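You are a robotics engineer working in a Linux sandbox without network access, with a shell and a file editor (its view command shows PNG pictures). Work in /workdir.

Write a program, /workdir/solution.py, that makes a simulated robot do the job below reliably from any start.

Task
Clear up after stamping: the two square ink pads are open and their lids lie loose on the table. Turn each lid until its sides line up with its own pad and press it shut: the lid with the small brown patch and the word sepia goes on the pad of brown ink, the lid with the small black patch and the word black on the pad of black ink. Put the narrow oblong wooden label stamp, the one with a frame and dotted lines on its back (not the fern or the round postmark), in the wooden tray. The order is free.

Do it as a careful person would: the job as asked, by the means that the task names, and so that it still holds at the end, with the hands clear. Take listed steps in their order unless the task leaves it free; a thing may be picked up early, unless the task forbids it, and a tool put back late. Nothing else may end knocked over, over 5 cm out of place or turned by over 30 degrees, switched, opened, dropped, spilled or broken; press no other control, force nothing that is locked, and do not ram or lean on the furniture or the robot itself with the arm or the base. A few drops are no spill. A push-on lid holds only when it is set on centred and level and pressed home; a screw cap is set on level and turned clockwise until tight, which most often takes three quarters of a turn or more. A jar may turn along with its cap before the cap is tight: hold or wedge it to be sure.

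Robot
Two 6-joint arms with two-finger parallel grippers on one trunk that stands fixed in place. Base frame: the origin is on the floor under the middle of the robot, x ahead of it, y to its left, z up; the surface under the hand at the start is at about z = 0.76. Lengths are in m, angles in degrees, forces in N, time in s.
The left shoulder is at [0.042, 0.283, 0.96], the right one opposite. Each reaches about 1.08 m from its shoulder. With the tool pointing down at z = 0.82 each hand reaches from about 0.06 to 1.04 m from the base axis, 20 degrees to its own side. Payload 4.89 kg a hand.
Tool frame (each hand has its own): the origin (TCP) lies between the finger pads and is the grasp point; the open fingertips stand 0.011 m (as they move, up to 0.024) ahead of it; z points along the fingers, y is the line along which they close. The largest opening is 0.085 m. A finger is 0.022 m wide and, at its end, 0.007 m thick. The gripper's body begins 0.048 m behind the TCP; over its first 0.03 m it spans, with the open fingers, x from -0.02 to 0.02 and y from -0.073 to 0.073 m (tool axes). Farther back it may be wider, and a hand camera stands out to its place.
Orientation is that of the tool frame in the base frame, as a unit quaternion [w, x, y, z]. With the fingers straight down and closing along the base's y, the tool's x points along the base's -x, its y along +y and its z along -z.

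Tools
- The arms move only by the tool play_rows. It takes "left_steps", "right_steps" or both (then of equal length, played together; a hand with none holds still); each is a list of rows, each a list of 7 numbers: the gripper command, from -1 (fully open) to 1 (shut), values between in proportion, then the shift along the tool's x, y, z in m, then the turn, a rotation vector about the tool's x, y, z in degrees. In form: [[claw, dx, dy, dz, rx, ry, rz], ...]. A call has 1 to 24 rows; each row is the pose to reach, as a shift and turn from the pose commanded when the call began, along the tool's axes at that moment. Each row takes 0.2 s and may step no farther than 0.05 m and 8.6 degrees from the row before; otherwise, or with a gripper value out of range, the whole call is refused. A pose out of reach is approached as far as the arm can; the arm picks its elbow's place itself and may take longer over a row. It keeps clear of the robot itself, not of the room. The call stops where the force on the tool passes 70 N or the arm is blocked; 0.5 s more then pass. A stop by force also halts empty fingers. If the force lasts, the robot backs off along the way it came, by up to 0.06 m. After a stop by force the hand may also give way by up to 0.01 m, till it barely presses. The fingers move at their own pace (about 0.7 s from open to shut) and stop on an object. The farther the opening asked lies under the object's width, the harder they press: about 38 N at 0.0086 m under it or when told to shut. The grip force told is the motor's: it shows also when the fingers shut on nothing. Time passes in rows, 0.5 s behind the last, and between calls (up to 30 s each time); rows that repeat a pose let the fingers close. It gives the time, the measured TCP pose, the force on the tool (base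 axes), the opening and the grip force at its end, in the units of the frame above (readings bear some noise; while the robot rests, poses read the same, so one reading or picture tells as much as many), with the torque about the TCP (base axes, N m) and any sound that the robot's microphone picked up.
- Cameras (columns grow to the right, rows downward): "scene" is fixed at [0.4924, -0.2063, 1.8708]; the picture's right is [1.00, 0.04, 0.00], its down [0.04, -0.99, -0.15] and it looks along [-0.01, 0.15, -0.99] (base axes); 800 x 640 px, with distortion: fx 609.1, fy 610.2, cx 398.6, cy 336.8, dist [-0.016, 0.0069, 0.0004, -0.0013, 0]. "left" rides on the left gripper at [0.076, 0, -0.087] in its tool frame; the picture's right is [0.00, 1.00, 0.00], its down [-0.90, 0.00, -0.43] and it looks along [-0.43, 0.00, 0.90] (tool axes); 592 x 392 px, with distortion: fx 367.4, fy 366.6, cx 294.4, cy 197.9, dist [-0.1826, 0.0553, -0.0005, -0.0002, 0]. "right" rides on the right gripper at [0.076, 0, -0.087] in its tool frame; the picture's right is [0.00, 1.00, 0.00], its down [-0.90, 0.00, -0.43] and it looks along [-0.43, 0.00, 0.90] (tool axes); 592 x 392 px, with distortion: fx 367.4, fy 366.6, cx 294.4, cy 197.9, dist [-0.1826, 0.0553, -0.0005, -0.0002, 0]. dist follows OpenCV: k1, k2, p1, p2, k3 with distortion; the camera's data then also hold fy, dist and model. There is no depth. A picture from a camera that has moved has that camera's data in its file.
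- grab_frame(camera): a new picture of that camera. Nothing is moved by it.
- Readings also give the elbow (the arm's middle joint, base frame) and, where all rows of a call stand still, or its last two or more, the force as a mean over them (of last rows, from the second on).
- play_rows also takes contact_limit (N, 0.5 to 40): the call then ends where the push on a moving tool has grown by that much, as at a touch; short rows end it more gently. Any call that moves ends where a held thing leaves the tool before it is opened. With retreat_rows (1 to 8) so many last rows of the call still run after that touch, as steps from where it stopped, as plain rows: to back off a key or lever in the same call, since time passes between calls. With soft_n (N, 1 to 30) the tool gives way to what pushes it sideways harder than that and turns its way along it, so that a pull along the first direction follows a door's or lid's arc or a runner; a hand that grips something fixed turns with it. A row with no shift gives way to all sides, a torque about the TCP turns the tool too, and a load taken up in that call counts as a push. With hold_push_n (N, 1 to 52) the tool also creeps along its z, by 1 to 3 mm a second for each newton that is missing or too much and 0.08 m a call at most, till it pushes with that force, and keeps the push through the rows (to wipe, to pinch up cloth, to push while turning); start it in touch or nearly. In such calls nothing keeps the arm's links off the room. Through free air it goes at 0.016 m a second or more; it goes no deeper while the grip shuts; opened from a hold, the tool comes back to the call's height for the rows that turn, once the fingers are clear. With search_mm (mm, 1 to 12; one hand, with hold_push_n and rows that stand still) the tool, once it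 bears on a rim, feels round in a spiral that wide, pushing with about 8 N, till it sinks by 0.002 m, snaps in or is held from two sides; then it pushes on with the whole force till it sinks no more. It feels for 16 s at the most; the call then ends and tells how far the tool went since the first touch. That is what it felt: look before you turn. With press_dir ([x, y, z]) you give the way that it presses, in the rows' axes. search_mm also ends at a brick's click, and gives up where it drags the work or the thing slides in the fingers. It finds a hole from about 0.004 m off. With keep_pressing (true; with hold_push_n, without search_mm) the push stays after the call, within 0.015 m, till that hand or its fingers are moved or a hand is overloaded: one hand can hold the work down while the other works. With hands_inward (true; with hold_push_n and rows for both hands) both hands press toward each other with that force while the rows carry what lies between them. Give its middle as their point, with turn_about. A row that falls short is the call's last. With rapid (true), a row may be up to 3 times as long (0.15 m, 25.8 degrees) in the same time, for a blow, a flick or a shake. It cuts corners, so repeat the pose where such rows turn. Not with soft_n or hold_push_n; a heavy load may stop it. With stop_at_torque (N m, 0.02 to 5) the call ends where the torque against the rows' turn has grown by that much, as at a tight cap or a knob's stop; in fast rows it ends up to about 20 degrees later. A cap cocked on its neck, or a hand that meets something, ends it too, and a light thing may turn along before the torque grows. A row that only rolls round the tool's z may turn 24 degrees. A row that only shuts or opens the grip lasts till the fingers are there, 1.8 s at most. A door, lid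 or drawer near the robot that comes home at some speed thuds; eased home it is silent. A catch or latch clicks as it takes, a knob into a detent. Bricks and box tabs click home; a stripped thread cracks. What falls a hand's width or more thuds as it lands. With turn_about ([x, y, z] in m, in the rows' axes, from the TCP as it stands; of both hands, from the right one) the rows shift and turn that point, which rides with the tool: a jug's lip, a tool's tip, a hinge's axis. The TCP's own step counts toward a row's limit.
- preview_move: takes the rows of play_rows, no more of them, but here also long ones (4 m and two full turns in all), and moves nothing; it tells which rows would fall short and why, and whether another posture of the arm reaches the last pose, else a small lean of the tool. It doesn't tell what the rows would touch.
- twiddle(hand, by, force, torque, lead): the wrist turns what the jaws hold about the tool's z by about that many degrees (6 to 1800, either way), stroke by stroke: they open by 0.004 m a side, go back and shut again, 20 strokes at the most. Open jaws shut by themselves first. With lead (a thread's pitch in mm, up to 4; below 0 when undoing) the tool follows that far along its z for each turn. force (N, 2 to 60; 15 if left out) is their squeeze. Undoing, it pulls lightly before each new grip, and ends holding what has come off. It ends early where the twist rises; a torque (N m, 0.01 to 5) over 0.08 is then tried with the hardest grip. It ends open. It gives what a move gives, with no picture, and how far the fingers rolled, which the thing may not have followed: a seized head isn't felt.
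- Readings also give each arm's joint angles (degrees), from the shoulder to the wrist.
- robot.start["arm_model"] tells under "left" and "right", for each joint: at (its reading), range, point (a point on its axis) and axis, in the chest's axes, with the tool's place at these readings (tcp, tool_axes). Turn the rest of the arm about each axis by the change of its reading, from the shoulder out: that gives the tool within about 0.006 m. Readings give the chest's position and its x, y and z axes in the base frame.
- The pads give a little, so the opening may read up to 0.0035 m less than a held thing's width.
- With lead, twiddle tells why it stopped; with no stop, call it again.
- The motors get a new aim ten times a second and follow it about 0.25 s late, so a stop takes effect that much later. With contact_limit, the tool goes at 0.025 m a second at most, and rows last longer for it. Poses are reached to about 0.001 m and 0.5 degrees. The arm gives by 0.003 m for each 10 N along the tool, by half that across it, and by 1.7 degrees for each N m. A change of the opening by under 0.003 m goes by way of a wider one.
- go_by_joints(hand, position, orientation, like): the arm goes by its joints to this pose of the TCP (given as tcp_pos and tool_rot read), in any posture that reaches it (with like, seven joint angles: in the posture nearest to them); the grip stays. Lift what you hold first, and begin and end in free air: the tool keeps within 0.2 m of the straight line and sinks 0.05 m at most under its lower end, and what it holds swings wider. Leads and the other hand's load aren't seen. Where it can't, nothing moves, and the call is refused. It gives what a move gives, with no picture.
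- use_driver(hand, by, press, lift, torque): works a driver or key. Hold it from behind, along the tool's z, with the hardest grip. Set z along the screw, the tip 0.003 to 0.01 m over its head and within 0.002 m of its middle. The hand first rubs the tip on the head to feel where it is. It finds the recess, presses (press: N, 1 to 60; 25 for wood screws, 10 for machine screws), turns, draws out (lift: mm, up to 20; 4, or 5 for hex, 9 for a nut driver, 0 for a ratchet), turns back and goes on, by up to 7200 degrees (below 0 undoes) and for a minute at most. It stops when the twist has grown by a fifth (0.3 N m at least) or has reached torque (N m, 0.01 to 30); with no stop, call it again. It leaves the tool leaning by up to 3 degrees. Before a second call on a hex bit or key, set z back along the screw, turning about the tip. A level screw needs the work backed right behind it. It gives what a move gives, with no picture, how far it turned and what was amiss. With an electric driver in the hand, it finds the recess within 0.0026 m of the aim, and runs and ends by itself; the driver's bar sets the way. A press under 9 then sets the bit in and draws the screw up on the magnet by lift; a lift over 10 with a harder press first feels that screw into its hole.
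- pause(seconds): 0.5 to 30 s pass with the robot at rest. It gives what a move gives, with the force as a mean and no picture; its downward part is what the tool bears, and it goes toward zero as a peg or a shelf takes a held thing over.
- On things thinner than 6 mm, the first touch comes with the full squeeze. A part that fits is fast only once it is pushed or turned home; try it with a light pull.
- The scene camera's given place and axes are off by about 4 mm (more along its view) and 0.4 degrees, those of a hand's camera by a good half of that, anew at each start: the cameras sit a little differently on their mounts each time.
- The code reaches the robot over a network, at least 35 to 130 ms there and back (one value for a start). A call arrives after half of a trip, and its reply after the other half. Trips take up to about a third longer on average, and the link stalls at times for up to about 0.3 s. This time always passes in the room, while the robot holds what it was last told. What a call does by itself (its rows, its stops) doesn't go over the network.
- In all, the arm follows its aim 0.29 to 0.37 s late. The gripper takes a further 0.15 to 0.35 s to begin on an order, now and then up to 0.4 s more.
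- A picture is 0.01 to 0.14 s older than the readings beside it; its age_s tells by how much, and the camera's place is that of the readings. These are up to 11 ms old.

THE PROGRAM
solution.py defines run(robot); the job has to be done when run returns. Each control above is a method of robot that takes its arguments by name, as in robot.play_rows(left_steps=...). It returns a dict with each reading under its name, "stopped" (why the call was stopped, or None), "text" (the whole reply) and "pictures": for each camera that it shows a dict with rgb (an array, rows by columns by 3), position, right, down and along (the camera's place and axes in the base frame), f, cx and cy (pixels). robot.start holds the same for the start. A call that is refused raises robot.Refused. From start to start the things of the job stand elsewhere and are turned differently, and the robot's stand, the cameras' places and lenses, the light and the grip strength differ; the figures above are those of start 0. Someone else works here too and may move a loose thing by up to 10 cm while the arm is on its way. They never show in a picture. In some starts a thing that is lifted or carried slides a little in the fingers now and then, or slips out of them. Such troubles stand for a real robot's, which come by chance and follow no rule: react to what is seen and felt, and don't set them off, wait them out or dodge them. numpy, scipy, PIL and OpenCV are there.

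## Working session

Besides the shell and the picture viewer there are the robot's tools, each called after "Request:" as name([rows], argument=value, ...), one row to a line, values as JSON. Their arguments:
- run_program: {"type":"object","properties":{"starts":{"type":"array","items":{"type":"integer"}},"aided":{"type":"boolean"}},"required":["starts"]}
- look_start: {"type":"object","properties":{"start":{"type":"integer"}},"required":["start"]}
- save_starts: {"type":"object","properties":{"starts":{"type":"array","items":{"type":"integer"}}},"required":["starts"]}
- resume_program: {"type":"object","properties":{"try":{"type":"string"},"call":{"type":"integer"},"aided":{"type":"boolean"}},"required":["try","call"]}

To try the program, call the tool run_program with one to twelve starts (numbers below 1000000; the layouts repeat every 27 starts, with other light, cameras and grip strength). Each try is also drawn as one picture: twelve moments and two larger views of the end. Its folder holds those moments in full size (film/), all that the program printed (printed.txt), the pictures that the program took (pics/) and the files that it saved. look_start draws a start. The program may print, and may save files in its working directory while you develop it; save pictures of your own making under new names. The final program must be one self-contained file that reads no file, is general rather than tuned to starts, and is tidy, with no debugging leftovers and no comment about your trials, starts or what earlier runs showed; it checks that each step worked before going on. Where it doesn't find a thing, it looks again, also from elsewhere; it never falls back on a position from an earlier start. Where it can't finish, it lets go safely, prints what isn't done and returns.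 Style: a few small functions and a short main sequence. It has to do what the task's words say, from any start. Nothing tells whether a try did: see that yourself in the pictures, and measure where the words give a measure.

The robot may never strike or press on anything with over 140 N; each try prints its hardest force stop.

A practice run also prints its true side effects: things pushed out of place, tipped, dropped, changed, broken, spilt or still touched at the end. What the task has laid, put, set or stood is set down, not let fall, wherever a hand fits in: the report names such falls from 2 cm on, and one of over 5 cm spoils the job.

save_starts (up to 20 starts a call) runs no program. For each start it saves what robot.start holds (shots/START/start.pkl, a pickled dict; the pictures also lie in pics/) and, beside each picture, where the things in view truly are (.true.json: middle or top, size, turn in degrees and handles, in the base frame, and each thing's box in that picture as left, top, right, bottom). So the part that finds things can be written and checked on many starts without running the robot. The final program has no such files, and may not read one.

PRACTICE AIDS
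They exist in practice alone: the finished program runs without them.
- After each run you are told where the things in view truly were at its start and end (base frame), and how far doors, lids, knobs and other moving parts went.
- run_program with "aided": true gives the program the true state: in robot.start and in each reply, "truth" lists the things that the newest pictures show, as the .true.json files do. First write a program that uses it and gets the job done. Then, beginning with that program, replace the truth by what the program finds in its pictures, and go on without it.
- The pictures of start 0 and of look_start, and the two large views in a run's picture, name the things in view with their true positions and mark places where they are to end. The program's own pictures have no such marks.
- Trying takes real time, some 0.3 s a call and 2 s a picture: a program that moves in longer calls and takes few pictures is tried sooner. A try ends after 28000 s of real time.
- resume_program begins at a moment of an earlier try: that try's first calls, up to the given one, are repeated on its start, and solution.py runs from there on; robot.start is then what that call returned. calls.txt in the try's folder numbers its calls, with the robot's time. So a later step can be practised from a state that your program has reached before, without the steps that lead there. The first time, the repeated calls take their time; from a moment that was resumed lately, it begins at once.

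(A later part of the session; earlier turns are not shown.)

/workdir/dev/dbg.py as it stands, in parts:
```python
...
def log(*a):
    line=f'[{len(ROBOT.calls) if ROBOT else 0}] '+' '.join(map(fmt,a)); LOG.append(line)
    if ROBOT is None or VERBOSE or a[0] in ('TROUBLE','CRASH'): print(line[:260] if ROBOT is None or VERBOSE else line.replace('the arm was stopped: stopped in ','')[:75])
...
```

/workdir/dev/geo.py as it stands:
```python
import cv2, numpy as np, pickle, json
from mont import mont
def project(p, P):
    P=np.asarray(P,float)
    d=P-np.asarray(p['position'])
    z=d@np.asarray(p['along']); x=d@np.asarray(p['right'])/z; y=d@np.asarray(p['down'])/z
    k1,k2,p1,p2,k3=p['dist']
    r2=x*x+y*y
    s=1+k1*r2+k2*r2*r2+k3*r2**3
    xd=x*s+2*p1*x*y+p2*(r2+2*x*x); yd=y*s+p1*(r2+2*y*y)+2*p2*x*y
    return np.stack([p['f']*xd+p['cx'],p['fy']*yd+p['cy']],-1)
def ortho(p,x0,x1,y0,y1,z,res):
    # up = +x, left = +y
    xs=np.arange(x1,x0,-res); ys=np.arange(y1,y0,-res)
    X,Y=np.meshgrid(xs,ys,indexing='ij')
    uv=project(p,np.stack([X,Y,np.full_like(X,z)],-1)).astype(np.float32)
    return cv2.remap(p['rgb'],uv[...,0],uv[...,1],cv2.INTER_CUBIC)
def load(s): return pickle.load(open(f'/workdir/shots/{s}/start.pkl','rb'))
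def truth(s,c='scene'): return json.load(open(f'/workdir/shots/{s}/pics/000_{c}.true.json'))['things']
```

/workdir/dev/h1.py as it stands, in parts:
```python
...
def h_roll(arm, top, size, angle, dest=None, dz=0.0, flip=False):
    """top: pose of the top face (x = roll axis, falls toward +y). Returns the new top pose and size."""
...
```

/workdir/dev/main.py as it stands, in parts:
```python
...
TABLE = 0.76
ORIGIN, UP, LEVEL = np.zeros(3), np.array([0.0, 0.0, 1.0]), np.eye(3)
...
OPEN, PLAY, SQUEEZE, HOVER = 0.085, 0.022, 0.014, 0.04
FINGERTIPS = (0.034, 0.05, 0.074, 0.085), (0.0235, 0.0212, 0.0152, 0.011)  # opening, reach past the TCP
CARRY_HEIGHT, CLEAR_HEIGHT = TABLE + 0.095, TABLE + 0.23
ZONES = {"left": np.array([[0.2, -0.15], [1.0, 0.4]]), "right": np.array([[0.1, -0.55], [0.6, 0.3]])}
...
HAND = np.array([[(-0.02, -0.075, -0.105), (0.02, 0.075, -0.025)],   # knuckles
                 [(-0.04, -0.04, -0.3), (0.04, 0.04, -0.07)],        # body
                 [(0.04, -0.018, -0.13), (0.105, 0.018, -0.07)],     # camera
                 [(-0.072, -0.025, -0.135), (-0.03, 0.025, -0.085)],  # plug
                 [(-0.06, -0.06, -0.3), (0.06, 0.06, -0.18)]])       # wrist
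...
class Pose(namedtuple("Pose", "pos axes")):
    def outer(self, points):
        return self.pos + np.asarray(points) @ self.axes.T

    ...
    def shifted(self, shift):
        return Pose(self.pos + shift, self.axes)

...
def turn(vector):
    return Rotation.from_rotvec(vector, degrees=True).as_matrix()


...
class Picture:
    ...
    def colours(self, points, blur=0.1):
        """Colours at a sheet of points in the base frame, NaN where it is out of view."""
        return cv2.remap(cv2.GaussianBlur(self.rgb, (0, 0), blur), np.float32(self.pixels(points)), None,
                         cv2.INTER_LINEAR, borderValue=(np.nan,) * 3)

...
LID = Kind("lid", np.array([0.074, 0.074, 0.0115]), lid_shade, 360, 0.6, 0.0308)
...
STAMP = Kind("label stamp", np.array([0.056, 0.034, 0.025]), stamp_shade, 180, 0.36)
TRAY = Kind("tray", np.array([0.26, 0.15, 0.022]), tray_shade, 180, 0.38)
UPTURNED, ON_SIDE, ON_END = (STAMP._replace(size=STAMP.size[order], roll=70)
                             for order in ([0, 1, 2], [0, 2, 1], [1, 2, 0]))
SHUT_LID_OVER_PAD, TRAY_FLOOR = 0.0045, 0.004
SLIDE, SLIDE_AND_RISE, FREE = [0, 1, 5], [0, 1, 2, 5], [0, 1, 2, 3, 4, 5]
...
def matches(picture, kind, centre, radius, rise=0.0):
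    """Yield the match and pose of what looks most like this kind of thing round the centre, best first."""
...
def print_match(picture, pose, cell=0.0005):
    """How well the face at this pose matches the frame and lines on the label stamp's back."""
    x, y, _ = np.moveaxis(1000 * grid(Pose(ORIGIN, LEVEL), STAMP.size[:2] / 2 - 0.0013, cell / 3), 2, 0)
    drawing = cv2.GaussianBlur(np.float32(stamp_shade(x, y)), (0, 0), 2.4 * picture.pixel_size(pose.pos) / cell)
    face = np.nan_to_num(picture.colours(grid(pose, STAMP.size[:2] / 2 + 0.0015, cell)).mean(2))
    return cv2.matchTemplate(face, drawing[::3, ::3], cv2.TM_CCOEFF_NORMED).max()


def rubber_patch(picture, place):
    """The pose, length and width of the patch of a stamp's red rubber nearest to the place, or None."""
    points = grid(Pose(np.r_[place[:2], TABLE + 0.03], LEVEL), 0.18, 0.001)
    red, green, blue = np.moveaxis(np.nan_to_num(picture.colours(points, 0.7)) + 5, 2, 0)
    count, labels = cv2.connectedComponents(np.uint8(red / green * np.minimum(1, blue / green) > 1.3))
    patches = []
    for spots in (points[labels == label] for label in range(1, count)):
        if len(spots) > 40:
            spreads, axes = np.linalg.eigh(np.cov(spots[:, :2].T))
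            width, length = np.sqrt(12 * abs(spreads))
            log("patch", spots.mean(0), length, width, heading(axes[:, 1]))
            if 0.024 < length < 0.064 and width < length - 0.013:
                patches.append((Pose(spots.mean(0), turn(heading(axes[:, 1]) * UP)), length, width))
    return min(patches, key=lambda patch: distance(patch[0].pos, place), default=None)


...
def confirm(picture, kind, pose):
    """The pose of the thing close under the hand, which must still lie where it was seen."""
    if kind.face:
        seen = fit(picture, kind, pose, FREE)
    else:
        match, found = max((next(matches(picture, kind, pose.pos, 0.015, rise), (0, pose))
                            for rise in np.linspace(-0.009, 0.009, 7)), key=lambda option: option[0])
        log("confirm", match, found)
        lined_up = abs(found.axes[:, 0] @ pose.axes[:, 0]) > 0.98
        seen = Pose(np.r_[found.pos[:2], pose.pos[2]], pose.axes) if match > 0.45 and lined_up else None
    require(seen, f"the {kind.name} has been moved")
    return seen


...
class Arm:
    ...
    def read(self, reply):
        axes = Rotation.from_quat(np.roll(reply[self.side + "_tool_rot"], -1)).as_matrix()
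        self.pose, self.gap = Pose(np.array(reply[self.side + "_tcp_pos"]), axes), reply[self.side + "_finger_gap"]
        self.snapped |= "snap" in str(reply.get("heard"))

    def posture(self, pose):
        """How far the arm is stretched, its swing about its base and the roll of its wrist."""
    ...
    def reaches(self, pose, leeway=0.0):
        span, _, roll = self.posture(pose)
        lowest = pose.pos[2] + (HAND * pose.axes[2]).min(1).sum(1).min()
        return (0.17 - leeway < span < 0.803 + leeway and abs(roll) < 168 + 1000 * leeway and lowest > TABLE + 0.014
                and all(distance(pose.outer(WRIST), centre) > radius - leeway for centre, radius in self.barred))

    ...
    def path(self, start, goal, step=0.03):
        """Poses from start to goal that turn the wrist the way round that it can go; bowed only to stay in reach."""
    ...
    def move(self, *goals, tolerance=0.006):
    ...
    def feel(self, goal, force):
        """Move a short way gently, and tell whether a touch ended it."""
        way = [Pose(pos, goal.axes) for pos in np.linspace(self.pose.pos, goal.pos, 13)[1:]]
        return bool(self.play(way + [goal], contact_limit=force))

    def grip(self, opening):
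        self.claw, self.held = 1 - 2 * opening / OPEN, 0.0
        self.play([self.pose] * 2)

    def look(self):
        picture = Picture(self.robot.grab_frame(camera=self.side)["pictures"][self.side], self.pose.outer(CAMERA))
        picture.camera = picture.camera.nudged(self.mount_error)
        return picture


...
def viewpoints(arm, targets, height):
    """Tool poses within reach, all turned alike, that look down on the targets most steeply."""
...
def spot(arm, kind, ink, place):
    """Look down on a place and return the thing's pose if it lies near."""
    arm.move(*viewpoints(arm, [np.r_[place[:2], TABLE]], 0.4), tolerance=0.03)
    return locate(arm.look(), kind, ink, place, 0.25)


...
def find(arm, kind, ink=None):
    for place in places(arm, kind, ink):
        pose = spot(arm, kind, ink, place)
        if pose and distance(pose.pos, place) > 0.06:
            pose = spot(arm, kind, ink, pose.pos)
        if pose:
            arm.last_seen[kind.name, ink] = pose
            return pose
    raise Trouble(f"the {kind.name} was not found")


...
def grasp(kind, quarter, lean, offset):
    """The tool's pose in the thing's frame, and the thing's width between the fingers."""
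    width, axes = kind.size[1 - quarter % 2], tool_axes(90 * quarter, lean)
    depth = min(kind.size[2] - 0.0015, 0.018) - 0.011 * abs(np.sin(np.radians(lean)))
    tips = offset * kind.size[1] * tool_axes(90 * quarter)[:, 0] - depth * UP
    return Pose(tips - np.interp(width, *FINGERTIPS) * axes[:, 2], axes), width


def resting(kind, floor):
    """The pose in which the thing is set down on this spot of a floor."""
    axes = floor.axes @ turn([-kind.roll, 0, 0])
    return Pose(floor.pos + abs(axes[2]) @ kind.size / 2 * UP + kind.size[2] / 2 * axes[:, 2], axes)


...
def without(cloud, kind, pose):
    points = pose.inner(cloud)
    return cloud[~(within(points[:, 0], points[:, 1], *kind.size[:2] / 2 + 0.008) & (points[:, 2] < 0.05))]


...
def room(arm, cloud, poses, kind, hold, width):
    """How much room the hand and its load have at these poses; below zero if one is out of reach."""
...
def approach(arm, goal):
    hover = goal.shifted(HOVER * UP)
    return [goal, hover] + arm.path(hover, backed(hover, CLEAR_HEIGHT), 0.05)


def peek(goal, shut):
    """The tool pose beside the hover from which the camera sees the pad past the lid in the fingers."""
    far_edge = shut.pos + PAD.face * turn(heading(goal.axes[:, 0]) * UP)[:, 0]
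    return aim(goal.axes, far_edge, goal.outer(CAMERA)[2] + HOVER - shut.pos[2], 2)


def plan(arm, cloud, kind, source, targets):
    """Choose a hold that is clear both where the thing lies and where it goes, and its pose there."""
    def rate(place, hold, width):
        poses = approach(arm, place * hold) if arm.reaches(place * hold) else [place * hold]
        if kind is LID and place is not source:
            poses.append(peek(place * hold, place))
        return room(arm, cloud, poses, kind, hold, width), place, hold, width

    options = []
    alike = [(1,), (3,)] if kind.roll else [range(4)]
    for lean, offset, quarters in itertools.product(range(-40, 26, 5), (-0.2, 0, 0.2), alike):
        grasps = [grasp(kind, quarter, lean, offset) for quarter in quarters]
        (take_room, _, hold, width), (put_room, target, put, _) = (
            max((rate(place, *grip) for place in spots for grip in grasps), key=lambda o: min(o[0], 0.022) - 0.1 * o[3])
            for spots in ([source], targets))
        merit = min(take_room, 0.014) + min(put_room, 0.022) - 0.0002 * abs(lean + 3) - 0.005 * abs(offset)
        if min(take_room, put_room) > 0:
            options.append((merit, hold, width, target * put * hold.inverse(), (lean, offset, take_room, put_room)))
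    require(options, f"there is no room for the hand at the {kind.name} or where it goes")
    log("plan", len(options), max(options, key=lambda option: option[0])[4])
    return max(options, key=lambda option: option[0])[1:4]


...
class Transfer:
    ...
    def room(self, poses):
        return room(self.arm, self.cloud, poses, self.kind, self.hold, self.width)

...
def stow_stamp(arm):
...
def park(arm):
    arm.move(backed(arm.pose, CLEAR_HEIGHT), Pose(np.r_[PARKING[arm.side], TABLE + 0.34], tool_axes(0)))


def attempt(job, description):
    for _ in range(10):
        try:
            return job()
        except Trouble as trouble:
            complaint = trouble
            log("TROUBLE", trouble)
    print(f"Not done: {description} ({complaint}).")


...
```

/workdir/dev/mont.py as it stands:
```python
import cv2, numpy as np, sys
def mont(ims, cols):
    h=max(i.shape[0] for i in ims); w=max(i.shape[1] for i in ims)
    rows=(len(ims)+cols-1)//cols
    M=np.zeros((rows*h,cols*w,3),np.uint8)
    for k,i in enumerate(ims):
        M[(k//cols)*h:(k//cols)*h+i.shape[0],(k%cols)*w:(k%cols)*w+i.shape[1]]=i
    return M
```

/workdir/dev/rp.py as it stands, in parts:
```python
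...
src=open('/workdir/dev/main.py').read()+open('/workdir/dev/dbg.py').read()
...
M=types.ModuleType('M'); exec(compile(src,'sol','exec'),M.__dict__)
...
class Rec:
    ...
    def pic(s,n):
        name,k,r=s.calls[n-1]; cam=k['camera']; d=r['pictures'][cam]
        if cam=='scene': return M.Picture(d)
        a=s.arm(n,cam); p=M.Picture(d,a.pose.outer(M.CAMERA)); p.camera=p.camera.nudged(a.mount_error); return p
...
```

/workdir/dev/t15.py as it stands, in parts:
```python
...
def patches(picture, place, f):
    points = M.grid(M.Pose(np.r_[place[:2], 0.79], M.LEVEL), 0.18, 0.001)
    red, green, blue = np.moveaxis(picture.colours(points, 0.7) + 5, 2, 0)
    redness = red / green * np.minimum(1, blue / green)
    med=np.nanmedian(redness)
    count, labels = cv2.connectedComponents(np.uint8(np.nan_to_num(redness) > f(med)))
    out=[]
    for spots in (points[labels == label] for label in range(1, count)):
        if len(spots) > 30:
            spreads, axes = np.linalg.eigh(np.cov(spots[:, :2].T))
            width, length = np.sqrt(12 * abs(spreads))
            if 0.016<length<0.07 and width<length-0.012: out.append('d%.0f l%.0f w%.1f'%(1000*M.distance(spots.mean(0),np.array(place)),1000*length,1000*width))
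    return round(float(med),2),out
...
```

View /workdir/start0/pics/000_scene.png

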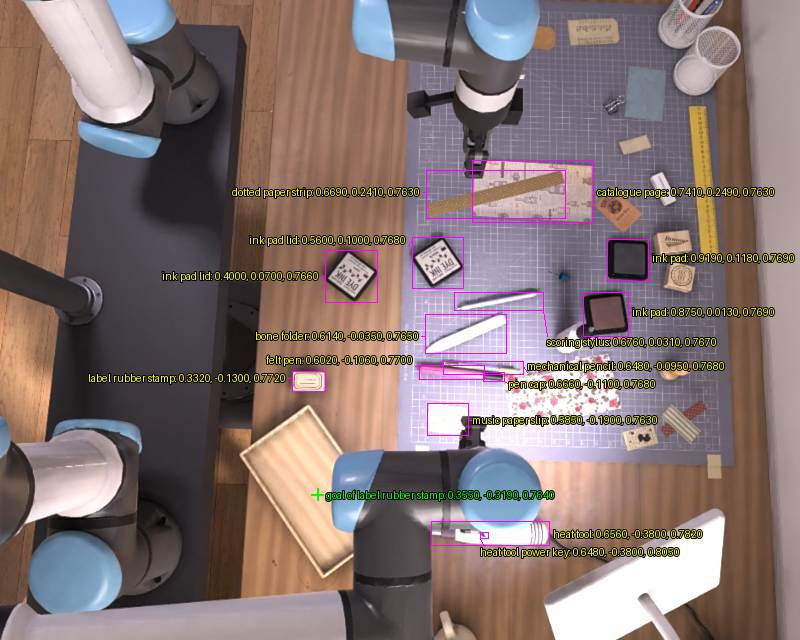

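```bash
cd /workdir/dev; cat > t16.py <<'E'
from rp import *
import glob,os
conf=[]; ok=[]; bad=[]
for d in sorted(glob.glob('/workdir/runs/01[2-8]_*')):
    if not os.path.exists(d+'/rec.pkl'): continue
    R=Rec(os.path.basename(d))
    conf+=[(float(x),os.path.basename(d)) for x in re.findall(r'confirm ([\d.]+)',R.log)]
    arms={s:M.Arm(R,s) for s in ('left','right')}
    for i,(name,k,r) in enumerate(R.calls):
        if name!='play_rows': continue
        s='left' if 'left_steps' in k else 'right'; a=arms[s]; a.read(r)
        sp,sw,ro=a.posture(a.pose); w=a.pose.outer(M.WRIST)
        row=(s,round(sw,1),round(sp,3),w.round(3).tolist(),os.path.basename(d),i+1)
        (bad if 'meet' in r['text'] else ok).append(row)
print(sorted(conf)[:30]); print(np.percentile([c for c,_ in conf],[25,50,75]))
for b in bad: print('BAD',b)
for b in sorted([o for o in ok if o[0]=='right'],key=lambda o:-o[1])[:25]: print('ok',b)
for b in sorted([o for o in ok if o[0]=='left'],key=lambda o:o[1])[:6]: print('ok',b)
E
python t16.py
```

```text
[(0.157, '018_start81'), (0.181, '012_start11'), (0.2, '016_start105'), (0.219, '015_start77'), (0.235, '013_start43'), (0.238, '015_start76'), (0.239, '016_start107'), (0.24, '012_start23'), (0.243, '016_start97'), (0.267, '012_start12'), (0.274, '013_start42'), (0.323, '016_start77'), (0.407, '018_start82'), (0.417, '018_start82'), (0.429, '018_start82'), (0.43, '018_start82'), (0.485, '018_start82'), (0.548, '012_start19'), (0.571, '015_start60'), (0.607, '012_start8'), (0.608, '013_start42'), (0.61, '015_start64'), (0.611, '013_start40'), (0.615, '013_start42'), (0.617, '015_start59'), (0.622, '013_start40'), (0.622, '016_start97'), (0.624, '012_start11'), (0.625, '015_start69'), (0.626, '013_start56')]
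[0.607 0.662 0.713]
BAD ('right', np.float64(63.4), np.float64(0.734), [0.257, 0.273, 1.327], '012_start18', 9)
BAD ('right', np.float64(63.4), np.float64(0.735), [0.258, 0.275, 1.327], '012_start18', 10)
BAD ('right', np.float64(63.4), np.float64(0.735), [0.257, 0.274, 1.327], '012_start18', 11)
BAD ('right', np.float64(63.5), np.float64(0.727), [0.252, 0.265, 1.33], '012_start19', 9)
BAD ('right', np.float64(63.5), np.float64(0.727), [0.252, 0.265, 1.33], '012_start19', 10)
BAD ('right', np.float64(63.5), np.float64(0.727), [0.252, 0.265, 1.33], '012_start19', 11)
BAD ('right', np.float64(-41.3), np.float64(0.346), [0.238, -0.398, 1.279], '013_start48', 10)
BAD ('left', np.float64(64.7), np.float64(0.388), [0.23, 0.467, 1.294], '013_start53', 128)
BAD ('left', np.float64(64.5), np.float64(0.388), [0.231, 0.468, 1.294], '013_start53', 129)
BAD ('left', np.float64(64.5), np.float64(0.388), [0.231, 0.468, 1.294], '013_start53', 130)
BAD ('right', np.float64(64.7), np.float64(0.53), [0.168, 0.122, 1.28], '017_start67', 82)
BAD ('right', np.float64(64.7), np.float64(0.53), [0.168, 0.122, 1.28], '017_start67', 83)
BAD ('right', np.float64(64.7), np.float64(0.53), [0.168, 0.122, 1.28], '017_start67', 84)
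BAD ('right', np.float64(64.7), np.float64(0.53), [0.168, 0.122, 1.28], '017_start67', 85)
BAD ('right', np.float64(64.7), np.float64(0.53), [0.168, 0.122, 1.28], '017_start67', 86)
BAD ('right', np.float64(64.3), np.float64(0.536), [0.176, 0.129, 1.278], '018_start88', 363)
BAD ('right', np.float64(64.2), np.float64(0.536), [0.176, 0.129, 1.278], '018_start88', 364)
BAD ('right', np.float64(64.2), np.float64(0.536), [0.176, 0.129, 1.278], '018_start88', 365)
BAD ('right', np.float64(64.3), np.float64(0.536), [0.175, 0.129, 1.278], '018_start88', 366)
BAD ('right', np.float64(64.3), np.float64(0.536), [0.175, 0.129, 1.278], '018_start88', 367)
BAD ('right', np.float64(64.3), np.float64(0.536), [0.175, 0.129, 1.278], '018_start88', 368)
BAD ('right', np.float64(64.3), np.float64(0.536), [0.175, 0.129, 1.278], '018_start88', 369)
BAD ('right', np.float64(64.3), np.float64(0.536), [0.175, 0.129, 1.278], '018_start88', 370)
BAD ('right', np.float64(64.3), np.float64(0.536), [0.175, 0.129, 1.278], '018_start88', 371)
BAD ('right', np.float64(64.3), np.float64(0.536), [0.175, 0.129, 1.278], '018_start88', 372)
ok ('right', np.float64(70.1), np.float64(0.495), [0.103, 0.093, 1.279], '018_start81', 204)
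ok ('right', np.float64(67.5), np.float64(0.534), [0.111, 0.055, 1.341], '012_start11', 43)
ok ('right', np.float64(67.2), np.float64(0.406), [0.125, 0.08, 1.099], '017_start67', 69)
ok ('right', np.float64(67.2), np.float64(0.406), [0.124, 0.08, 1.099], '017_start67', 70)
ok ('right', np.float64(67.1), np.float64(0.387), [0.126, 0.079, 0.984], '017_start67', 35)
ok ('right', np.float64(67.1), np.float64(0.387), [0.126, 0.079, 0.984], '017_start67', 36)
ok ('right', np.float64(67.1), np.float64(0.408), [0.126, 0.08, 1.105], '017_start67', 37)
ok ('right', np.float64(67.1), np.float64(0.408), [0.126, 0.08, 1.105], '017_start67', 38)
ok ('right', np.float64(67.0), np.float64(0.387), [0.127, 0.079, 0.978], '017_start67', 67)
ok ('right', np.float64(67.0), np.float64(0.388), [0.127, 0.081, 0.978], '017_start67', 68)
ok ('right', np.float64(66.9), np.float64(0.39), [0.127, 0.077, 1.039], '017_start67', 65)
ok ('right', np.float64(66.8), np.float64(0.392), [0.128, 0.079, 1.04], '017_start67', 33)
ok ('right', np.float64(66.8), np.float64(0.388), [0.128, 0.079, 1.005], '017_start67', 34)
ok ('right', np.float64(66.6), np.float64(0.388), [0.13, 0.079, 1.007], '017_start67', 66)
ok ('right', np.float64(66.5), np.float64(0.386), [0.13, 0.077, 1.008], '017_start67', 50)
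ok ('right', np.float64(66.4), np.float64(0.388), [0.132, 0.078, 1.01], '017_start67', 17)
ok ('right', np.float64(66.4), np.float64(0.387), [0.131, 0.078, 0.991], '017_start67', 19)
ok ('right', np.float64(66.3), np.float64(0.392), [0.133, 0.079, 1.04], '017_start67', 16)
ok ('right', np.float64(66.3), np.float64(0.387), [0.132, 0.078, 0.992], '017_start67', 18)
ok ('right', np.float64(66.3), np.float64(0.409), [0.132, 0.078, 1.109], '017_start67', 20)
ok ('right', np.float64(66.3), np.float64(0.409), [0.132, 0.078, 1.109], '017_start67', 21)
ok ('right', np.float64(66.2), np.float64(0.393), [0.134, 0.079, 1.039], '017_start67', 49)
ok ('right', np.float64(66.2), np.float64(0.407), [0.133, 0.079, 1.102], '017_start67', 53)
ok ('right', np.float64(66.2), np.float64(0.407), [0.133, 0.079, 1.102], '017_start67', 54)
ok ('right', np.float64(66.1), np.float64(0.386), [0.134, 0.078, 0.98], '017_start67', 51)
ok ('left', np.float64(-72.9), np.float64(0.4), [0.023, 0.086, 1.317], '016_start99', 187)
ok ('left', np.float64(-71.7), np.float64(0.44), [0.047, 0.032, 1.315], '016_start92', 127)
ok ('left', np.float64(-69.1), np.float64(0.394), [0.046, 0.081, 1.31], '016_start99', 186)
ok ('left', np.float64(-68.6), np.float64(0.44), [0.069, 0.03, 1.316], '015_start59', 126)
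ok ('left', np.float64(-66.3), np.float64(0.442), [0.088, 0.024, 1.315], '016_start99', 132)
ok ('left', np.float64(-65.9), np.float64(0.453), [0.089, 0.027, 1.317], '015_start74', 123)
```

```bash
cd /workdir/dev; cat > t17.py <<'E'
from rp import *
import glob,os
out=[]
for d in sorted(glob.glob('/workdir/runs/01[2-8]_*')):
    if not os.path.exists(d+'/rec.pkl'): continue
    R=Rec(os.path.basename(d))
    for n,m,p,y in re.findall(r'\[(\d+)\] confirm ([\d.]+) \(([-\d. ]+)\| ([-\d.]+)',R.log):
        pose=M.Pose(np.array(p.split(),float),M.turn(float(y)*M.UP))
        out.append((float(m),round(float(M.print_match(R.pic(int(n)),pose)),2),os.path.basename(d)))
out.sort()
print([o[:2] for o in out])
E
python t17.py
```

```text
[(0.157, 0.3), (0.181, 0.08), (0.2, 0.1), (0.219, 0.01), (0.235, 0.04), (0.238, 0.03), (0.239, 0.12), (0.24, 0.02), (0.243, 0.18), (0.267, 0.28), (0.274, 0.06), (0.323, 0.19), (0.407, 0.57), (0.417, 0.55), (0.429, 0.54), (0.43, 0.53), (0.485, 0.53), (0.548, 0.72), (0.571, 0.63), (0.607, 0.76), (0.608, 0.72), (0.61, 0.69), (0.611, 0.7), (0.615, 0.75), (0.617, 0.81), (0.622, 0.67), (0.622, 0.75), (0.624, 0.75), (0.625, 0.73), (0.626, 0.78), (0.628, 0.8), (0.634, 0.7), (0.639, 0.75), (0.642, 0.69), (0.642, 0.74), (0.645, 0.75), (0.654, 0.74), (0.654, 0.77), (0.662, 0.7), (0.665, 0.78), (0.667, 0.67), (0.672, 0.7), (0.675, 0.72), (0.677, 0.79), (0.677, 0.8), (0.679, 0.68), (0.679, 0.76), (0.68, 0.74), (0.681, 0.78), (0.693, 0.73), (0.693, 0.77), (0.696, 0.74), (0.697, 0.7), (0.705, 0.56), (0.707, 0.76), (0.709, 0.72), (0.712, 0.72), (0.713, 0.73), (0.717, 0.69), (0.72, 0.67), (0.722, 0.74), (0.723, 0.66), (0.726, 0.65), (0.732, 0.72), (0.733, 0.64), (0.733, 0.7), (0.74, 0.67), (0.741, 0.72), (0.746, 0.7), (0.751, 0.58), (0.751, 0.66), (0.751, 0.69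), (0.753, 0.71), (0.754, 0.69), (0.767, 0.74), (0.777, 0.68), (0.78, 0.71)]
```

```bash
cd /workdir/dev; cp main.py main_018.py; python - <<'E'
s=open('main.py').read()
def rep(a,b):
    global s
    assert s.count(a)==1,(s.count(a),a); s=s.replace(a,b)
rep('''UPTURNED, ON_SIDE, ON_END = (STAMP._replace(size=STAMP.size[order], roll=70)
                             for order in ([0, 1, 2], [0, 2, 1], [1, 2, 0]))
''','''UPTURNED = STAMP._replace(roll=65)
ON_SIDE = STAMP._replace(size=STAMP.size[[0, 2, 1]], roll=50)
ON_END = STAMP._replace(size=STAMP.size[[1, 2, 0]], roll=50)
''')
rep('''    red, green, blue = np.moveaxis(np.nan_to_num(picture.colours(points, 0.7)) + 5, 2, 0)
    count, labels = cv2.connectedComponents(np.uint8(red / green * np.minimum(1, blue / green) > 1.3))
''','''    red, green, blue = np.moveaxis(picture.colours(points, 0.7) + 5, 2, 0)
    redness = red / green * np.minimum(1, blue / green)
    count, labels = cv2.connectedComponents(np.uint8(redness > 1.18 * np.nanmedian(redness)))
''')
rep("if 0.024 < length < 0.064 and","if 0.02 < length < 0.064 and")
rep('''        match, found = max((next(matches(picture, kind, pose.pos, 0.015, rise), (0, pose))
                            for rise in np.linspace(-0.009, 0.009, 7)), key=lambda option: option[0])
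        log("confirm", match, found)
        lined_up = abs(found.axes[:, 0] @ pose.axes[:, 0]) > 0.98
        seen = Pose(np.r_[found.pos[:2], pose.pos[2]], pose.axes) if match > 0.45 and lined_up else None
''','''        _, found = max((next(matches(picture, kind, pose.pos, 0.015, rise), (0, pose))
                        for rise in np.linspace(-0.009, 0.009, 7)), key=lambda option: option[0])
        log("confirm", print_match(picture, found), found)
        there = print_match(picture, found) > 0.42 and abs(found.axes[:, 0] @ pose.axes[:, 0]) > 0.98
        seen = Pose(np.r_[found.pos[:2], pose.pos[2]], pose.axes) if there else None
''')
rep('''        lowest = pose.pos[2] + (HAND * pose.axes[2]).min(1).sum(1).min()
        return (0.17 - leeway < span < 0.803 + leeway and abs(roll) < 168 + 1000 * leeway and lowest > TABLE + 0.014
''','''        return (0.17 - leeway < span < 0.803 + leeway and abs(roll) < 168 + 1000 * leeway
''')
rep("0.4), tolerance=0.03)\n    return locate","0.4), tolerance=0.12)\n    return locate")
rep('''        poses = approach(arm, place * hold) if arm.reaches(place * hold) else [place * hold]
        if kind is LID and place is not source:
            poses.append(peek(place * hold, place))
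        return room(arm, cloud, poses, kind, hold, width), place, hold, width
''','''        goal = place * hold
        if not (arm.reaches(goal) and LEANS[0] - 1 < -np.degrees(np.arcsin(goal.axes[2, 0])) < LEANS[-1] + 1):
            return -1.0, place, hold, width
        poses = approach(arm, goal) + ([peek(goal, place)] if kind is LID and place is not source else [])
        return room(arm, cloud, poses, kind, hold, width), place, hold, width
''')
rep("itertools.product(range(-40, 26, 5), (-0.2, 0, 0.2), alike)","itertools.product(LEANS, (-0.2, 0, 0.2), alike)")
rep('''CARRY_HEIGHT, CLEAR_HEIGHT = TABLE''','''LEANS = range(-40, 26, 5)
CARRY_HEIGHT, CLEAR_HEIGHT = TABLE''')
open('main.py','w').write(s)
E
cat > t18.py <<'E'
from rp import *
import glob,os,time
M.log=lambda *a:None
# plans for tumbled stamps in the tray / on the table with recorded clouds
for name in ('018_start82','016_start76','016_start85','016_start105','015_start54','016_start97','015_start64'):
    R=Rec(name); C=[c for c in pickle.load(open(f'/workdir/runs/{name}/carries.pkl','rb')) if c['side']=='right'][0]
    arm=M.Arm(R,'right'); tgt=M.Pose(*C['pose']); floor=M.Pose(np.r_[tgt.pos[:2],0.764],tgt.axes); src=M.Pose(*C['source'])
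    out=[]
    for kind in (M.ON_SIDE,M.UPTURNED):
      for at in (floor.pos,src.pos):
        row=''
        for yaw in range(0,360,45):
            st=M.Pose(np.r_[at[:2],0.763+kind.size[2]],M.turn(yaw*M.UP))
            targets=[M.resting(kind, floor*M.Pose(np.array([a,0,0]),M.turn(y*M.UP))) for a in (0,-0.05,0.05) for y in range(0,360,90)]
            try:
                h,w,t=M.plan(arm,M.without(C['cloud'],kind,st),kind,st,targets); row+=' %d/%d'%tuple(np.round(-np.degrees(np.arcsin([(st*h).axes[2,0],(t*h).axes[2,0]]))))
            except M.Trouble: row+=' X'
        out.append(row)
    print(name,floor.pos,src.pos); print('\n'.join(out))
E
time python t18.py
```

```text
018_start82 [ 0.35   -0.3688  0.764 ] [ 0.3873 -0.0733  0.785 ]
 10/-40 10/-40 10/-40 10/-40 10/-40 X X X
 10/-40 10/-40 10/-40 10/-40 10/-40 10/-40 10/-40 10/-40
 25/-40 25/-40 -40/25 25/-40 25/-40 X X X
 25/-40 25/-40 25/-40 -40/25 25/-40 25/-40 25/-40 25/-40
016_start76 [ 0.3924 -0.4501  0.764 ] [ 0.4012 -0.0813  0.785 ]
 10/-40 10/-40 10/-40 10/-40 10/-40 10/-40 10/-40 10/-40
 10/-40 10/-40 10/-40 10/-40 10/-40 10/-40 10/-40 10/-40
 25/-40 -40/25 -40/25 25/-40 25/-40 X X X
 25/-40 25/-40 25/-40 -40/25 25/-40 25/-40 25/-40 25/-40
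016_start85 [ 0.3275 -0.4625  0.764 ] [ 0.344  -0.1059  0.785 ]
 10/-40 -25/25 10/-40 10/-40 X X X X
 10/-40 10/-40 10/-40 10/-40 10/-40 10/-40 10/-40 10/-40
 25/-40 -40/25 25/-40 25/-40 X X X X
 25/-40 25/-40 25/-40 -40/25 25/-40 25/-40 25/-40 25/-40
016_start105 [ 0.3311 -0.166   0.764 ] [0.2215 0.0807 0.785 ]
 10/-40 10/-40 10/-40 10/-40 10/-40 10/-40 10/-40 10/-40
 10/-40 10/-40 10/-40 -25/25 10/-40 10/-40 10/-40 10/-40
 25/-40 25/-40 25/-40 25/-40 25/-40 25/-40 25/-40 X
 25/-40 25/-40 25/-40 -40/25 X X 25/-40 25/-40
015_start54 [ 0.3223 -0.2774  0.764 ] [ 0.3319 -0.1299  0.785 ]
 X 10/-40 -25/25 10/-40 10/-40 10/-40 X X
 10/-40 10/-40 10/-40 10/-40 10/-40 10/-40 10/-40 10/-40
 X 25/-40 -40/25 25/-40 25/-40 X X X
 25/-40 25/-40 25/-40 -40/25 -40/25 25/-40 25/-40 25/-40
016_start97 [ 0.3616 -0.1887  0.764 ] [0.2831 0.0045 0.785 ]
 10/-40 10/-40 10/-40 10/-40 10/-40 10/-40 10/-40 10/-40
 10/-40 10/-40 10/-40 -25/25 10/-40 10/-40 10/-40 10/-40
 25/-40 25/-40 -40/25 25/-40 25/-40 25/-40 25/-40 X
 25/-40 25/-40 25/-40 -40/25 25/-40 X 25/-40 25/-40
015_start64 [ 0.2847 -0.2734  0.764 ] [0.2207 0.0556 0.785 ]
 X 10/-40 -25/25 10/-40 10/-40 X X X
 10/-40 10/-40 10/-40 -25/25 10/-40 10/-40 10/-40 10/-40
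 X 25/-40 -40/25 25/-40 25/-40 X X X
 25/-40 25/-40 25/-40 -40/25 X X 25/-40 25/-40sol:576: RuntimeWarning: invalid value encountered in arcsin

real	9m19.406s
user	9m10.218s
sys	0m0.770s
```

```bash
cd /workdir/dev; python - <<'E'
s=open('main.py').read()
def rep(a,b):
    global s
    assert s.count(a)==1,(s.count(a),a); s=s.replace(a,b)
rep("if not (arm.reaches(goal) and LEANS[0] - 1 < -np.degrees(np.arcsin(goal.axes[2, 0])) < LEANS[-1] + 1):","if not (arm.reaches(goal) and -0.43 < goal.axes[2, 0] < 0.65):  # leaning more, camera or forearm hang too low")
rep("itertools.product(LEANS, ","itertools.product(range(-40, 26, 5), ")
rep("LEANS = range(-40, 26, 5)\n","")
open('main.py','w').write(s)
E
cat > h2run.py <<'E'
def truth(arm):
    arm.look(); T=ROBOT.calls[-1][2]['truth']; T=T['things'] if isinstance(T,dict) else T
    return [(x['centre'],x['yaw'],x['tilt']) for x in T if 'label' in x['name']]
def _run(robot):
    global attempt
    def attempt(job, d):
        for _ in range(3):
            try: job(); return True
            except Trouble as t: log("TROUBLE", t)
        print('Not done', d)
    left, arm = Arm(robot, "left"), Arm(robot, "right")
    park(left)
    attempt(lambda: stow_stamp(arm), "first")
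    tray = find(arm, TRAY); home = np.array([0.3, 0.0 if tray.pos[1] > -0.3 else -0.08, 0])
    k = int(abs(tray.pos[0]) * 1e4) % 3
    rims = [('rim', 90, 0.012), ('rim', 0, 0.008), ('rim', 90, -0.012), ('rim', 0, -0.008)]
    cases = [('side', tray.pos, 0.004), ('back', home, 0), ('end', tray.pos, 0.004)]
    for tag, dest, dz in cases[k:] + cases[:k] + rims[k:] + rims[:k]:
        try:
            top = find(arm, STAMP).shifted(0.004*UP); size = tuple(STAMP.size)
            if tag == 'rim':
                side = np.sign(tray.axes[:, 1] @ [1, 0.3, 0])
                target = tray * Pose(np.array([0, side * (0.072 + dz), 0.025]), turn(dest * UP))
                hold, width = max((grasp(STAMP, q, 0, 0) for q in (0, 2)), key=lambda g: arm.reaches(top * g[0]))
                a = top * hold; b = max((target * Pose(ORIGIN, turn(y * UP)) * hold for y in (0, 180)), key=arm.reaches)
                arm.move(a.shifted(0.12*UP)); arm.grip(width + PLAY); arm.move(a.shifted(0.03*UP)); arm.feel(a, 8); arm.grip(width - SQUEEZE)
                arm.move(a.shifted(0.06*UP), b.shifted(0.04*UP), b.shifted(0.015*UP)); arm.feel(b.shifted(-0.01*UP), 4); arm.grip(OPEN)
                arm.move(arm.pose.shifted(0.12*UP)); top = target; tag = f'rim {dest} {dz}'
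            elif tag == 'end':
                top, size = h_roll(arm, top*Pose(ORIGIN, turn(90*UP)), (0.034, 0.056, 0.025), 84, dest, dz, True)
            else:
                top, size = h_roll(arm, top, size, 72, dest, dz, True)
                if tag == 'back': top, size = h_roll(arm, top, size, 72, dest, dz)
        except Exception as e:
            print('harness', tag, repr(e)[:60])
            if 'not found' in str(e): return
            arm.move(arm.pose.shifted(0.05*UP)); arm.grip(OPEN); continue
        arm.last_seen[STAMP.name, None] = top
        arm.move(*viewpoints(arm, [np.r_[top.pos[:2], TABLE]], 0.4)); t = truth(arm); print(len(ROBOT.calls), tag, t); log('view', tag, t)
        ok = attempt(lambda: stow_stamp(arm), tag); print('   ->', truth(arm))
        if not ok: return
E
cat main.py dbg.py h1.py h2run.py > ../solution.py; python -c "import ast;ast.parse(open('../solution.py').read())"; python - <<'E'
import sys; sys.path.insert(0,'/workdir/dev')
from det import layout
import inspect; print(inspect.getsource(layout))
E
```

```text
def layout(s):
    allT=[t for q in (s%27,s%27+27) if q<40 for c in ('scene','left','right') for t in truth(q,c)]
    ref=[(t,c) for n,c in [('heat tool',(0.656,-0.38)),('catalogue page',(0.741,0.249)),('scoring stylus',(0.676,0.031))] for t in allT if t['name']==n]
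    off=np.round((np.array(ref[0][0]['centre'][:2])-ref[0][1])/0.05)*0.05
    T=truth(s%27); g=lambda n:[(np.array((t.get('centre') or t['top'])[:2]),t['yaw']) for t in T if t['name']==n]
    return dict(lid=[(off+[0.56,0.1],-55),(off+[0.4,0.07],-125)],pad=g('ink pad'),stamp=g('label rubber stamp'),tray=g('paper tray'),bottle=off+[0.8,-0.043],off=off)
```

Request:
run_program(starts=[81,82,88,97,99], aided=true)

```text
start 81: the program ran to its end; ended at 274 s after 168 calls; force stops 0; side effects: label stamp tipped; picture: runs/019_start81/film.png
truly, at the start (base frame, m): label rubber stamp middle [0.332, -0.13, 0.772], turned 1.0 degrees; paper tray top [0.355, -0.319, 0.764], turned -142.0 degrees; ink pad middle [0.919, 0.118, 0.769], turned -92.0 degrees; ink pad middle [0.875, 0.013, 0.769], turned 98.0 degrees; dotted paper strip middle [0.669, 0.241, 0.763]; catalogue page middle [0.741, 0.249, 0.763]; ink pad lid middle [0.56, 0.1, 0.768], turned -55.0 degrees; glue stopper pin middle [0.787, 0.083, 0.771], turned -102.0 degrees; scoring stylus middle [0.676, 0.031, 0.767], turned -167.0 degrees; music paper slip middle [0.585, -0.19, 0.763]; heat tool power key middle [0.648, -0.38, 0.805], slid to -0.0 (shut 0.0, open 0.002); felt pen middle [0.602, -0.106, 0.77], turned 87.0 degrees; heat tool middle [0.656, -0.38, 0.782], turned 180.0 degrees; pen cap middle [0.666, -0.11, 0.768], turned 87.0 degrees; mechanical pencil middle [0.648, -0.095, 0.768], turned -5.0 degrees; kraft trade card middle [0.904, 0.217, 0.763]
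truly, at the end (base frame, m): label rubber stamp middle [0.361, -0.326, 0.781], turned 36.0 degrees; paper tray top [0.355, -0.319, 0.764], turned -142.0 degrees; ink pad middle [0.919, 0.118, 0.769], turned -92.0 degrees; ink pad middle [0.875, 0.013, 0.769], turned 98.0 degrees; wooden tray middle [0.355, -0.319, 0.771], turned -142.0 degrees; music paper slip middle [0.585, -0.19, 0.763]; heat tool power key middle [0.648, -0.38, 0.805], slid to -0.0 (shut 0.0, open 0.002); floral pocket blank middle [0.6, 0.585, 0.762]; felt pen middle [0.602, -0.106, 0.77], turned 87.0 degrees; heat tool middle [0.656, -0.38, 0.782], turned 180.0 degrees; lever tag punch middle [0.595, 0.73, 0.788], turned -90.0 degrees; mug middle [0.6, -0.56, 0.807], turned 110.0 degrees; mechanical pencil middle [0.648, -0.095, 0.768], turned -5.0 degrees; pen cap middle [0.666, -0.11, 0.768], turned 87.0 degrees; ink pad lid middle [0.4, 0.07, 0.766], turned -125.0 degrees; bone folder middle [0.614, -0.035, 0.765], turned -155.0 degrees
truly, parts that move: heat tool power key slides from 0 (shut) to 2 (open) mm: -0 at the start, -0 to -0 on the way, -0 at the end
gap 0.0559
gap 0.0558
72 back [([0.3, -0.08, 0.772], 36.0, 180)]
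[113] TROUBLE the stamp still lies on its side
[140] TROUBLE the fingers missed the label stamp
[167] TROUBLE the fingers missed the label stamp
Not done back
   -> [([0.361, -0.326, 0.781], 36.0, 90)]

start 82: the program ran to its end; ended at 515 s after 290 calls; force stops 0; side effects: label stamp tipped; picture: runs/019_start82/film.png
truly, at the start (base frame, m): label rubber stamp middle [0.387, -0.074, 0.772], turned -138.0 degrees; paper tray top [0.347, -0.371, 0.764], turned -25.0 degrees; ink pad middle [0.881, 0.093, 0.769], turned -83.0 degrees; ink pad middle [0.898, -0.011, 0.769], turned -85.0 degrees; dotted paper strip middle [0.669, 0.241, 0.763]; catalogue page middle [0.74, 0.249, 0.763]; heat tool power key middle [0.648, -0.38, 0.805], slid to -0.0 (shut 0.0, open 0.002); ink pad lid middle [0.56, 0.1, 0.768], turned -55.0 degrees; wooden tray middle [0.347, -0.371, 0.771], turned -25.0 degrees; music paper slip middle [0.585, -0.19, 0.763]; heat tool middle [0.656, -0.38, 0.782], turned 180.0 degrees; felt pen middle [0.602, -0.106, 0.77], turned 87.0 degrees; scoring stylus middle [0.676, 0.031, 0.767], turned -167.0 degrees; ink pad lid middle [0.4, 0.07, 0.766], turned -125.0 degrees; glue stopper pin middle [0.787, 0.083, 0.771], turned -102.0 degrees; mechanical pencil middle [0.649, -0.094, 0.768], turned -5.0 degrees
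truly, at the end (base frame, m): label rubber stamp middle [0.349, -0.371, 0.781], turned 66.0 degrees; paper tray top [0.347, -0.371, 0.764], turned -25.0 degrees; ink pad middle [0.881, 0.093, 0.769], turned -83.0 degrees; ink pad middle [0.898, -0.011, 0.769], turned -85.0 degrees; punch lever middle [0.569, 0.73, 0.834], turned to -0.0 degrees (shut 0.0, open 17.0); wooden tray middle [0.347, -0.371, 0.771], turned -25.0 degrees; floral pocket blank middle [0.6, 0.585, 0.762]; lever tag punch middle [0.595, 0.73, 0.788], turned -90.0 degrees
truly, parts that move: heat tool power key slides from 0 (shut) to 2 (open) mm: -0 at the start, -0 to -0 on the way, -0 at the end; punch lever turns from 0 (shut) to 17 (open) degrees: -0 at the start, -0 to -0 on the way, -0 at the end
[31] TROUBLE the label stamp has been moved
gap 0.0341
93 end [([0.35, -0.368, 0.792], 115.0, 90)]
   -> [([0.358, -0.379, 0.776], 155.0, 0)]
gap 0.056
146 side [([0.352, -0.372, 0.781], -158.0, 90)]
   -> [([0.357, -0.377, 0.776], 66.0, 0)]
gap 0.0561
gap 0.0559
214 back [([0.301, -0.081, 0.772], 66.0, 180)]
[255] TROUBLE the stamp still lies on its side
[272] TROUBLE there is no room for the hand at the label stamp or where it 
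[289] TROUBLE there is no room for the hand at the label stamp or where it 
Not done back
   -> [([0.349, -0.371, 0.781], 66.0, 90)]

start 88: the program ran to its end; ended at 778 s after 385 calls; force stops 0; side effects: none; picture: runs/019_start88/film.png
truly, at the start (base frame, m): label rubber stamp middle [0.341, 0.068, 0.772], turned 7.0 degrees; paper tray top [0.366, -0.296, 0.764], turned -105.0 degrees; ink pad middle [0.912, 0.188, 0.769], turned -173.0 degrees; ink pad middle [0.898, 0.088, 0.769], turned -85.0 degrees; ink pad lid middle [0.56, 0.2, 0.768], turned -55.0 degrees; music paper slip middle [0.585, -0.09, 0.763]; heat tool power key middle [0.648, -0.28, 0.805], slid to -0.0 (shut 0.0, open 0.002); dotted paper strip middle [0.669, 0.341, 0.763]; felt pen middle [0.602, -0.006, 0.77], turned 87.0 degrees; heat tool middle [0.656, -0.28, 0.782], turned 180.0 degrees; scoring stylus middle [0.676, 0.131, 0.767], turned -167.0 degrees; mechanical pencil middle [0.649, 0.005, 0.768], turned -5.0 degrees; pen cap middle [0.666, -0.01, 0.768], turned 87.0 degrees; catalogue page middle [0.741, 0.349, 0.763]; ink pad lid middle [0.4, 0.17, 0.766], turned -125.0 degrees; bone folder middle [0.614, 0.065, 0.765], turned -155.0 degrees
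truly, at the end (base frame, m): label rubber stamp middle [0.394, -0.208, 0.785], turned -105.0 degrees; paper tray top [0.366, -0.296, 0.764], turned -105.0 degrees; ink pad middle [0.912, 0.188, 0.769], turned -173.0 degrees; ink pad middle [0.898, 0.088, 0.769], turned -85.0 degrees; wooden tray middle [0.366, -0.296, 0.771], turned -105.0 degrees; floral pocket blank middle [0.6, 0.685, 0.762]
truly, parts that move: heat tool power key slides from 0 (shut) to 2 (open) mm: -0 at the start, -0 to -0 on the way, -0 at the end; task lamp key slides from 0 (shut) to 2 (open) mm: -0 at the start, -0 to -0 on the way, -0 at the end
gap 0.0561
68 side [([0.373, -0.304, 0.781], 30.0, 90)]
   -> [([0.375, -0.297, 0.776], -105.0, 0)]
gap 0.056
gap 0.0559
136 back [([0.3, 0.0, 0.772], -104.0, 180)]
[180] TROUBLE the stamp still lies on its side
   -> [([0.38, -0.301, 0.776], -105.0, 0)]
gap 0.0341
234 end [([0.37, -0.3, 0.792], -60.0, 90)]
   -> [([0.38, -0.298, 0.776], 165.0, 0)]
289 rim 90 0.012 [([0.394, -0.208, 0.785], -105.0, 36)]
[322] TROUBLE the label stamp was not found
[353] TROUBLE the label stamp was not found
[384] TROUBLE the label stamp was not found
Not done rim 90 0.012
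   -> [([0.394, -0.208, 0.785], -105.0, 36)]

start 97: the program ran to its end; ended at 747 s after 364 calls; force stops 0; side effects: label stamp tipped; picture: runs/019_start97/film.png
truly, at the start (base frame, m): label rubber stamp middle [0.332, -0.008, 0.772], turned -127.0 degrees; paper tray top [0.363, -0.186, 0.764], turned 99.0 degrees; ink pad middle [0.919, 0.218, 0.769], turned -92.0 degrees; ink pad middle [0.907, 0.104, 0.769], turned 58.0 degrees; heat tool power key middle [0.648, -0.28, 0.805], slid to -0.0 (shut 0.0, open 0.002); dotted paper strip middle [0.669, 0.341, 0.763]; heat tool middle [0.656, -0.28, 0.782], turned 180.0 degrees; catalogue page middle [0.741, 0.349, 0.763]; music paper slip middle [0.585, -0.09, 0.763]; ink pad lid middle [0.56, 0.2, 0.768], turned -55.0 degrees; pen cap middle [0.666, -0.01, 0.768], turned 87.0 degrees; felt pen middle [0.602, -0.006, 0.77], turned 87.0 degrees; mechanical pencil middle [0.649, 0.005, 0.768], turned -5.0 degrees; rose patterned paper middle [0.791, -0.032, 0.763]; scoring stylus middle [0.676, 0.131, 0.767], turned -167.0 degrees; clear ballpoint pen middle [0.773, 0.002, 0.766], turned 15.0 degrees
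truly, at the end (base frame, m): label rubber stamp middle [0.349, -0.095, 0.785], turned -81.0 degrees; paper tray top [0.363, -0.186, 0.764], turned 99.0 degrees; ink pad middle [0.919, 0.218, 0.769], turned -92.0 degrees; ink pad middle [0.907, 0.104, 0.769], turned 58.0 degrees; punch lever middle [0.569, 0.83, 0.834], turned to -0.0 degrees (shut 0.0, open 17.0); floral pocket blank middle [0.6, 0.685, 0.762]; wooden tray middle [0.363, -0.186, 0.771], turned 99.0 degrees
truly, parts that move: heat tool power key slides from 0 (shut) to 2 (open) mm: -0 at the start, -0 to -0 on the way, -0 at the end; punch lever turns from 0 (shut) to 17 (open) degrees: -0 at the start, -0 to -0 on the way, -0 at the end
gap 0.056
60 side [([0.362, -0.187, 0.781], -172.0, 90)]
   -> [([0.363, -0.183, 0.776], 10.0, 0)]
gap 0.0559
gap 0.056
127 back [([0.299, 0.0, 0.772], 8.0, 180)]
[167] TROUBLE the stamp still lies on its side
   -> [([0.36, -0.177, 0.776], -171.0, 0)]
gap 0.0339
220 end [([0.363, -0.189, 0.792], 144.0, 90)]
   -> [([0.363, -0.17, 0.776], -81.0, 0)]
273 rim 90 0.012 [([0.349, -0.095, 0.785], -81.0, 37)]
[303] TROUBLE the label stamp was not found
[333] TROUBLE the label stamp was not found
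[363] TROUBLE the label stamp was not found
Not done rim 90 0.012
   -> [([0.349, -0.095, 0.785], -81.0, 37)]

start 99: the program ran to its end; ended at 724 s after 391 calls; force stops 4, the hardest at 104 N; side effects: label stamp tipped; picture: runs/019_start99/film.png
truly, at the start (base frame, m): label rubber stamp middle [0.217, 0.121, 0.772], turned 95.0 degrees; paper tray top [0.373, -0.375, 0.764], turned 10.0 degrees; ink pad middle [0.829, 0.104, 0.769], turned 62.0 degrees; ink pad middle [0.884, -0.004, 0.769], turned 178.0 degrees; dotted paper strip middle [0.619, 0.241, 0.763]; catalogue page middle [0.691, 0.249, 0.763]; ink pad lid middle [0.51, 0.1, 0.768], turned -55.0 degrees; felt pen middle [0.552, -0.106, 0.77], turned 87.0 degrees; music paper slip middle [0.535, -0.19, 0.763]; mechanical pencil middle [0.598, -0.095, 0.768], turned -5.0 degrees; pen cap middle [0.616, -0.11, 0.768], turned 87.0 degrees; bone folder middle [0.564, -0.035, 0.765], turned -155.0 degrees; glue stopper pin middle [0.737, 0.083, 0.771], turned -102.0 degrees; scoring stylus middle [0.626, 0.031, 0.767], turned -167.0 degrees; kraft trade card middle [0.854, 0.217, 0.763]; heat tool power key middle [0.598, -0.38, 0.805], slid to -0.0 (shut 0.0, open 0.002)
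truly, at the end (base frame, m): label rubber stamp middle [0.465, -0.363, 0.785], turned 2.0 degrees; paper tray top [0.373, -0.375, 0.764], turned 10.0 degrees; ink pad middle [0.829, 0.104, 0.769], turned 62.0 degrees; ink pad middle [0.884, -0.004, 0.769], turned 178.0 degrees; heat tool power key middle [0.598, -0.38, 0.805], slid to -0.0 (shut 0.0, open 0.002); mug middle [0.55, -0.56, 0.807], turned 110.0 degrees; heat tool middle [0.606, -0.38, 0.782], turned 180.0 degrees; punch lever middle [0.519, 0.73, 0.834], turned to -0.0 degrees (shut 0.0, open 17.0); floral pocket blank middle [0.55, 0.585, 0.762]; wooden tray middle [0.373, -0.375, 0.771], turned 10.0 degrees; lever tag punch middle [0.545, 0.73, 0.788], turned -90.0 degrees; music paper slip middle [0.535, -0.19, 0.763]; heat tool cord middle [0.878, -0.467, 0.77]; kraft tag middle [0.69, 0.575, 0.763]
truly, parts that move: heat tool power key slides from 0 (shut) to 2 (open) mm: -0 at the start, -0 to -0 on the way, -0 at the end; punch lever turns from 0 (shut) to 17 (open) degrees: -0 at the start, -0 to -0 on the way, -0 at the end; task lamp key slides from 0 (shut) to 2 (open) mm: -0 at the start, -0 to -0 on the way, -0 at the end
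gap 0.0559
74 side [([0.378, -0.384, 0.781], 8.0, 90)]
[106] TROUBLE row 7 (right hand): the force on the tool passed its limit at
[107] TROUBLE row 2 (right hand): the arm was blocked; the commanded pose i
   -> [([0.372, -0.374, 0.776], 100.0, 0)]
gap 0.056
gap 0.0557
175 back [([0.298, -0.08, 0.772], 99.0, 180)]
[218] TROUBLE the stamp still lies on its side
[249] TROUBLE row 7 (right hand): the arm was blocked; the commanded pose i
   -> [([0.373, -0.373, 0.776], 9.0, 0)]
gap 0.0338
305 end [([0.376, -0.378, 0.792], 99.0, 90)]
   -> [([0.374, -0.387, 0.776], -81.0, 0)]
360 rim 90 0.012 [([0.465, -0.363, 0.785], 2.0, 38)]
[370] TROUBLE row 6 (right hand): the force on the tool passed its limit at
[380] TROUBLE row 4 (right hand): the force on the tool passed its limit at
[390] TROUBLE row 5 (right hand): the force on the tool passed its limit at
Not done rim 90 0.012
   -> [([0.465, -0.363, 0.785], 2.0, 38)]
```

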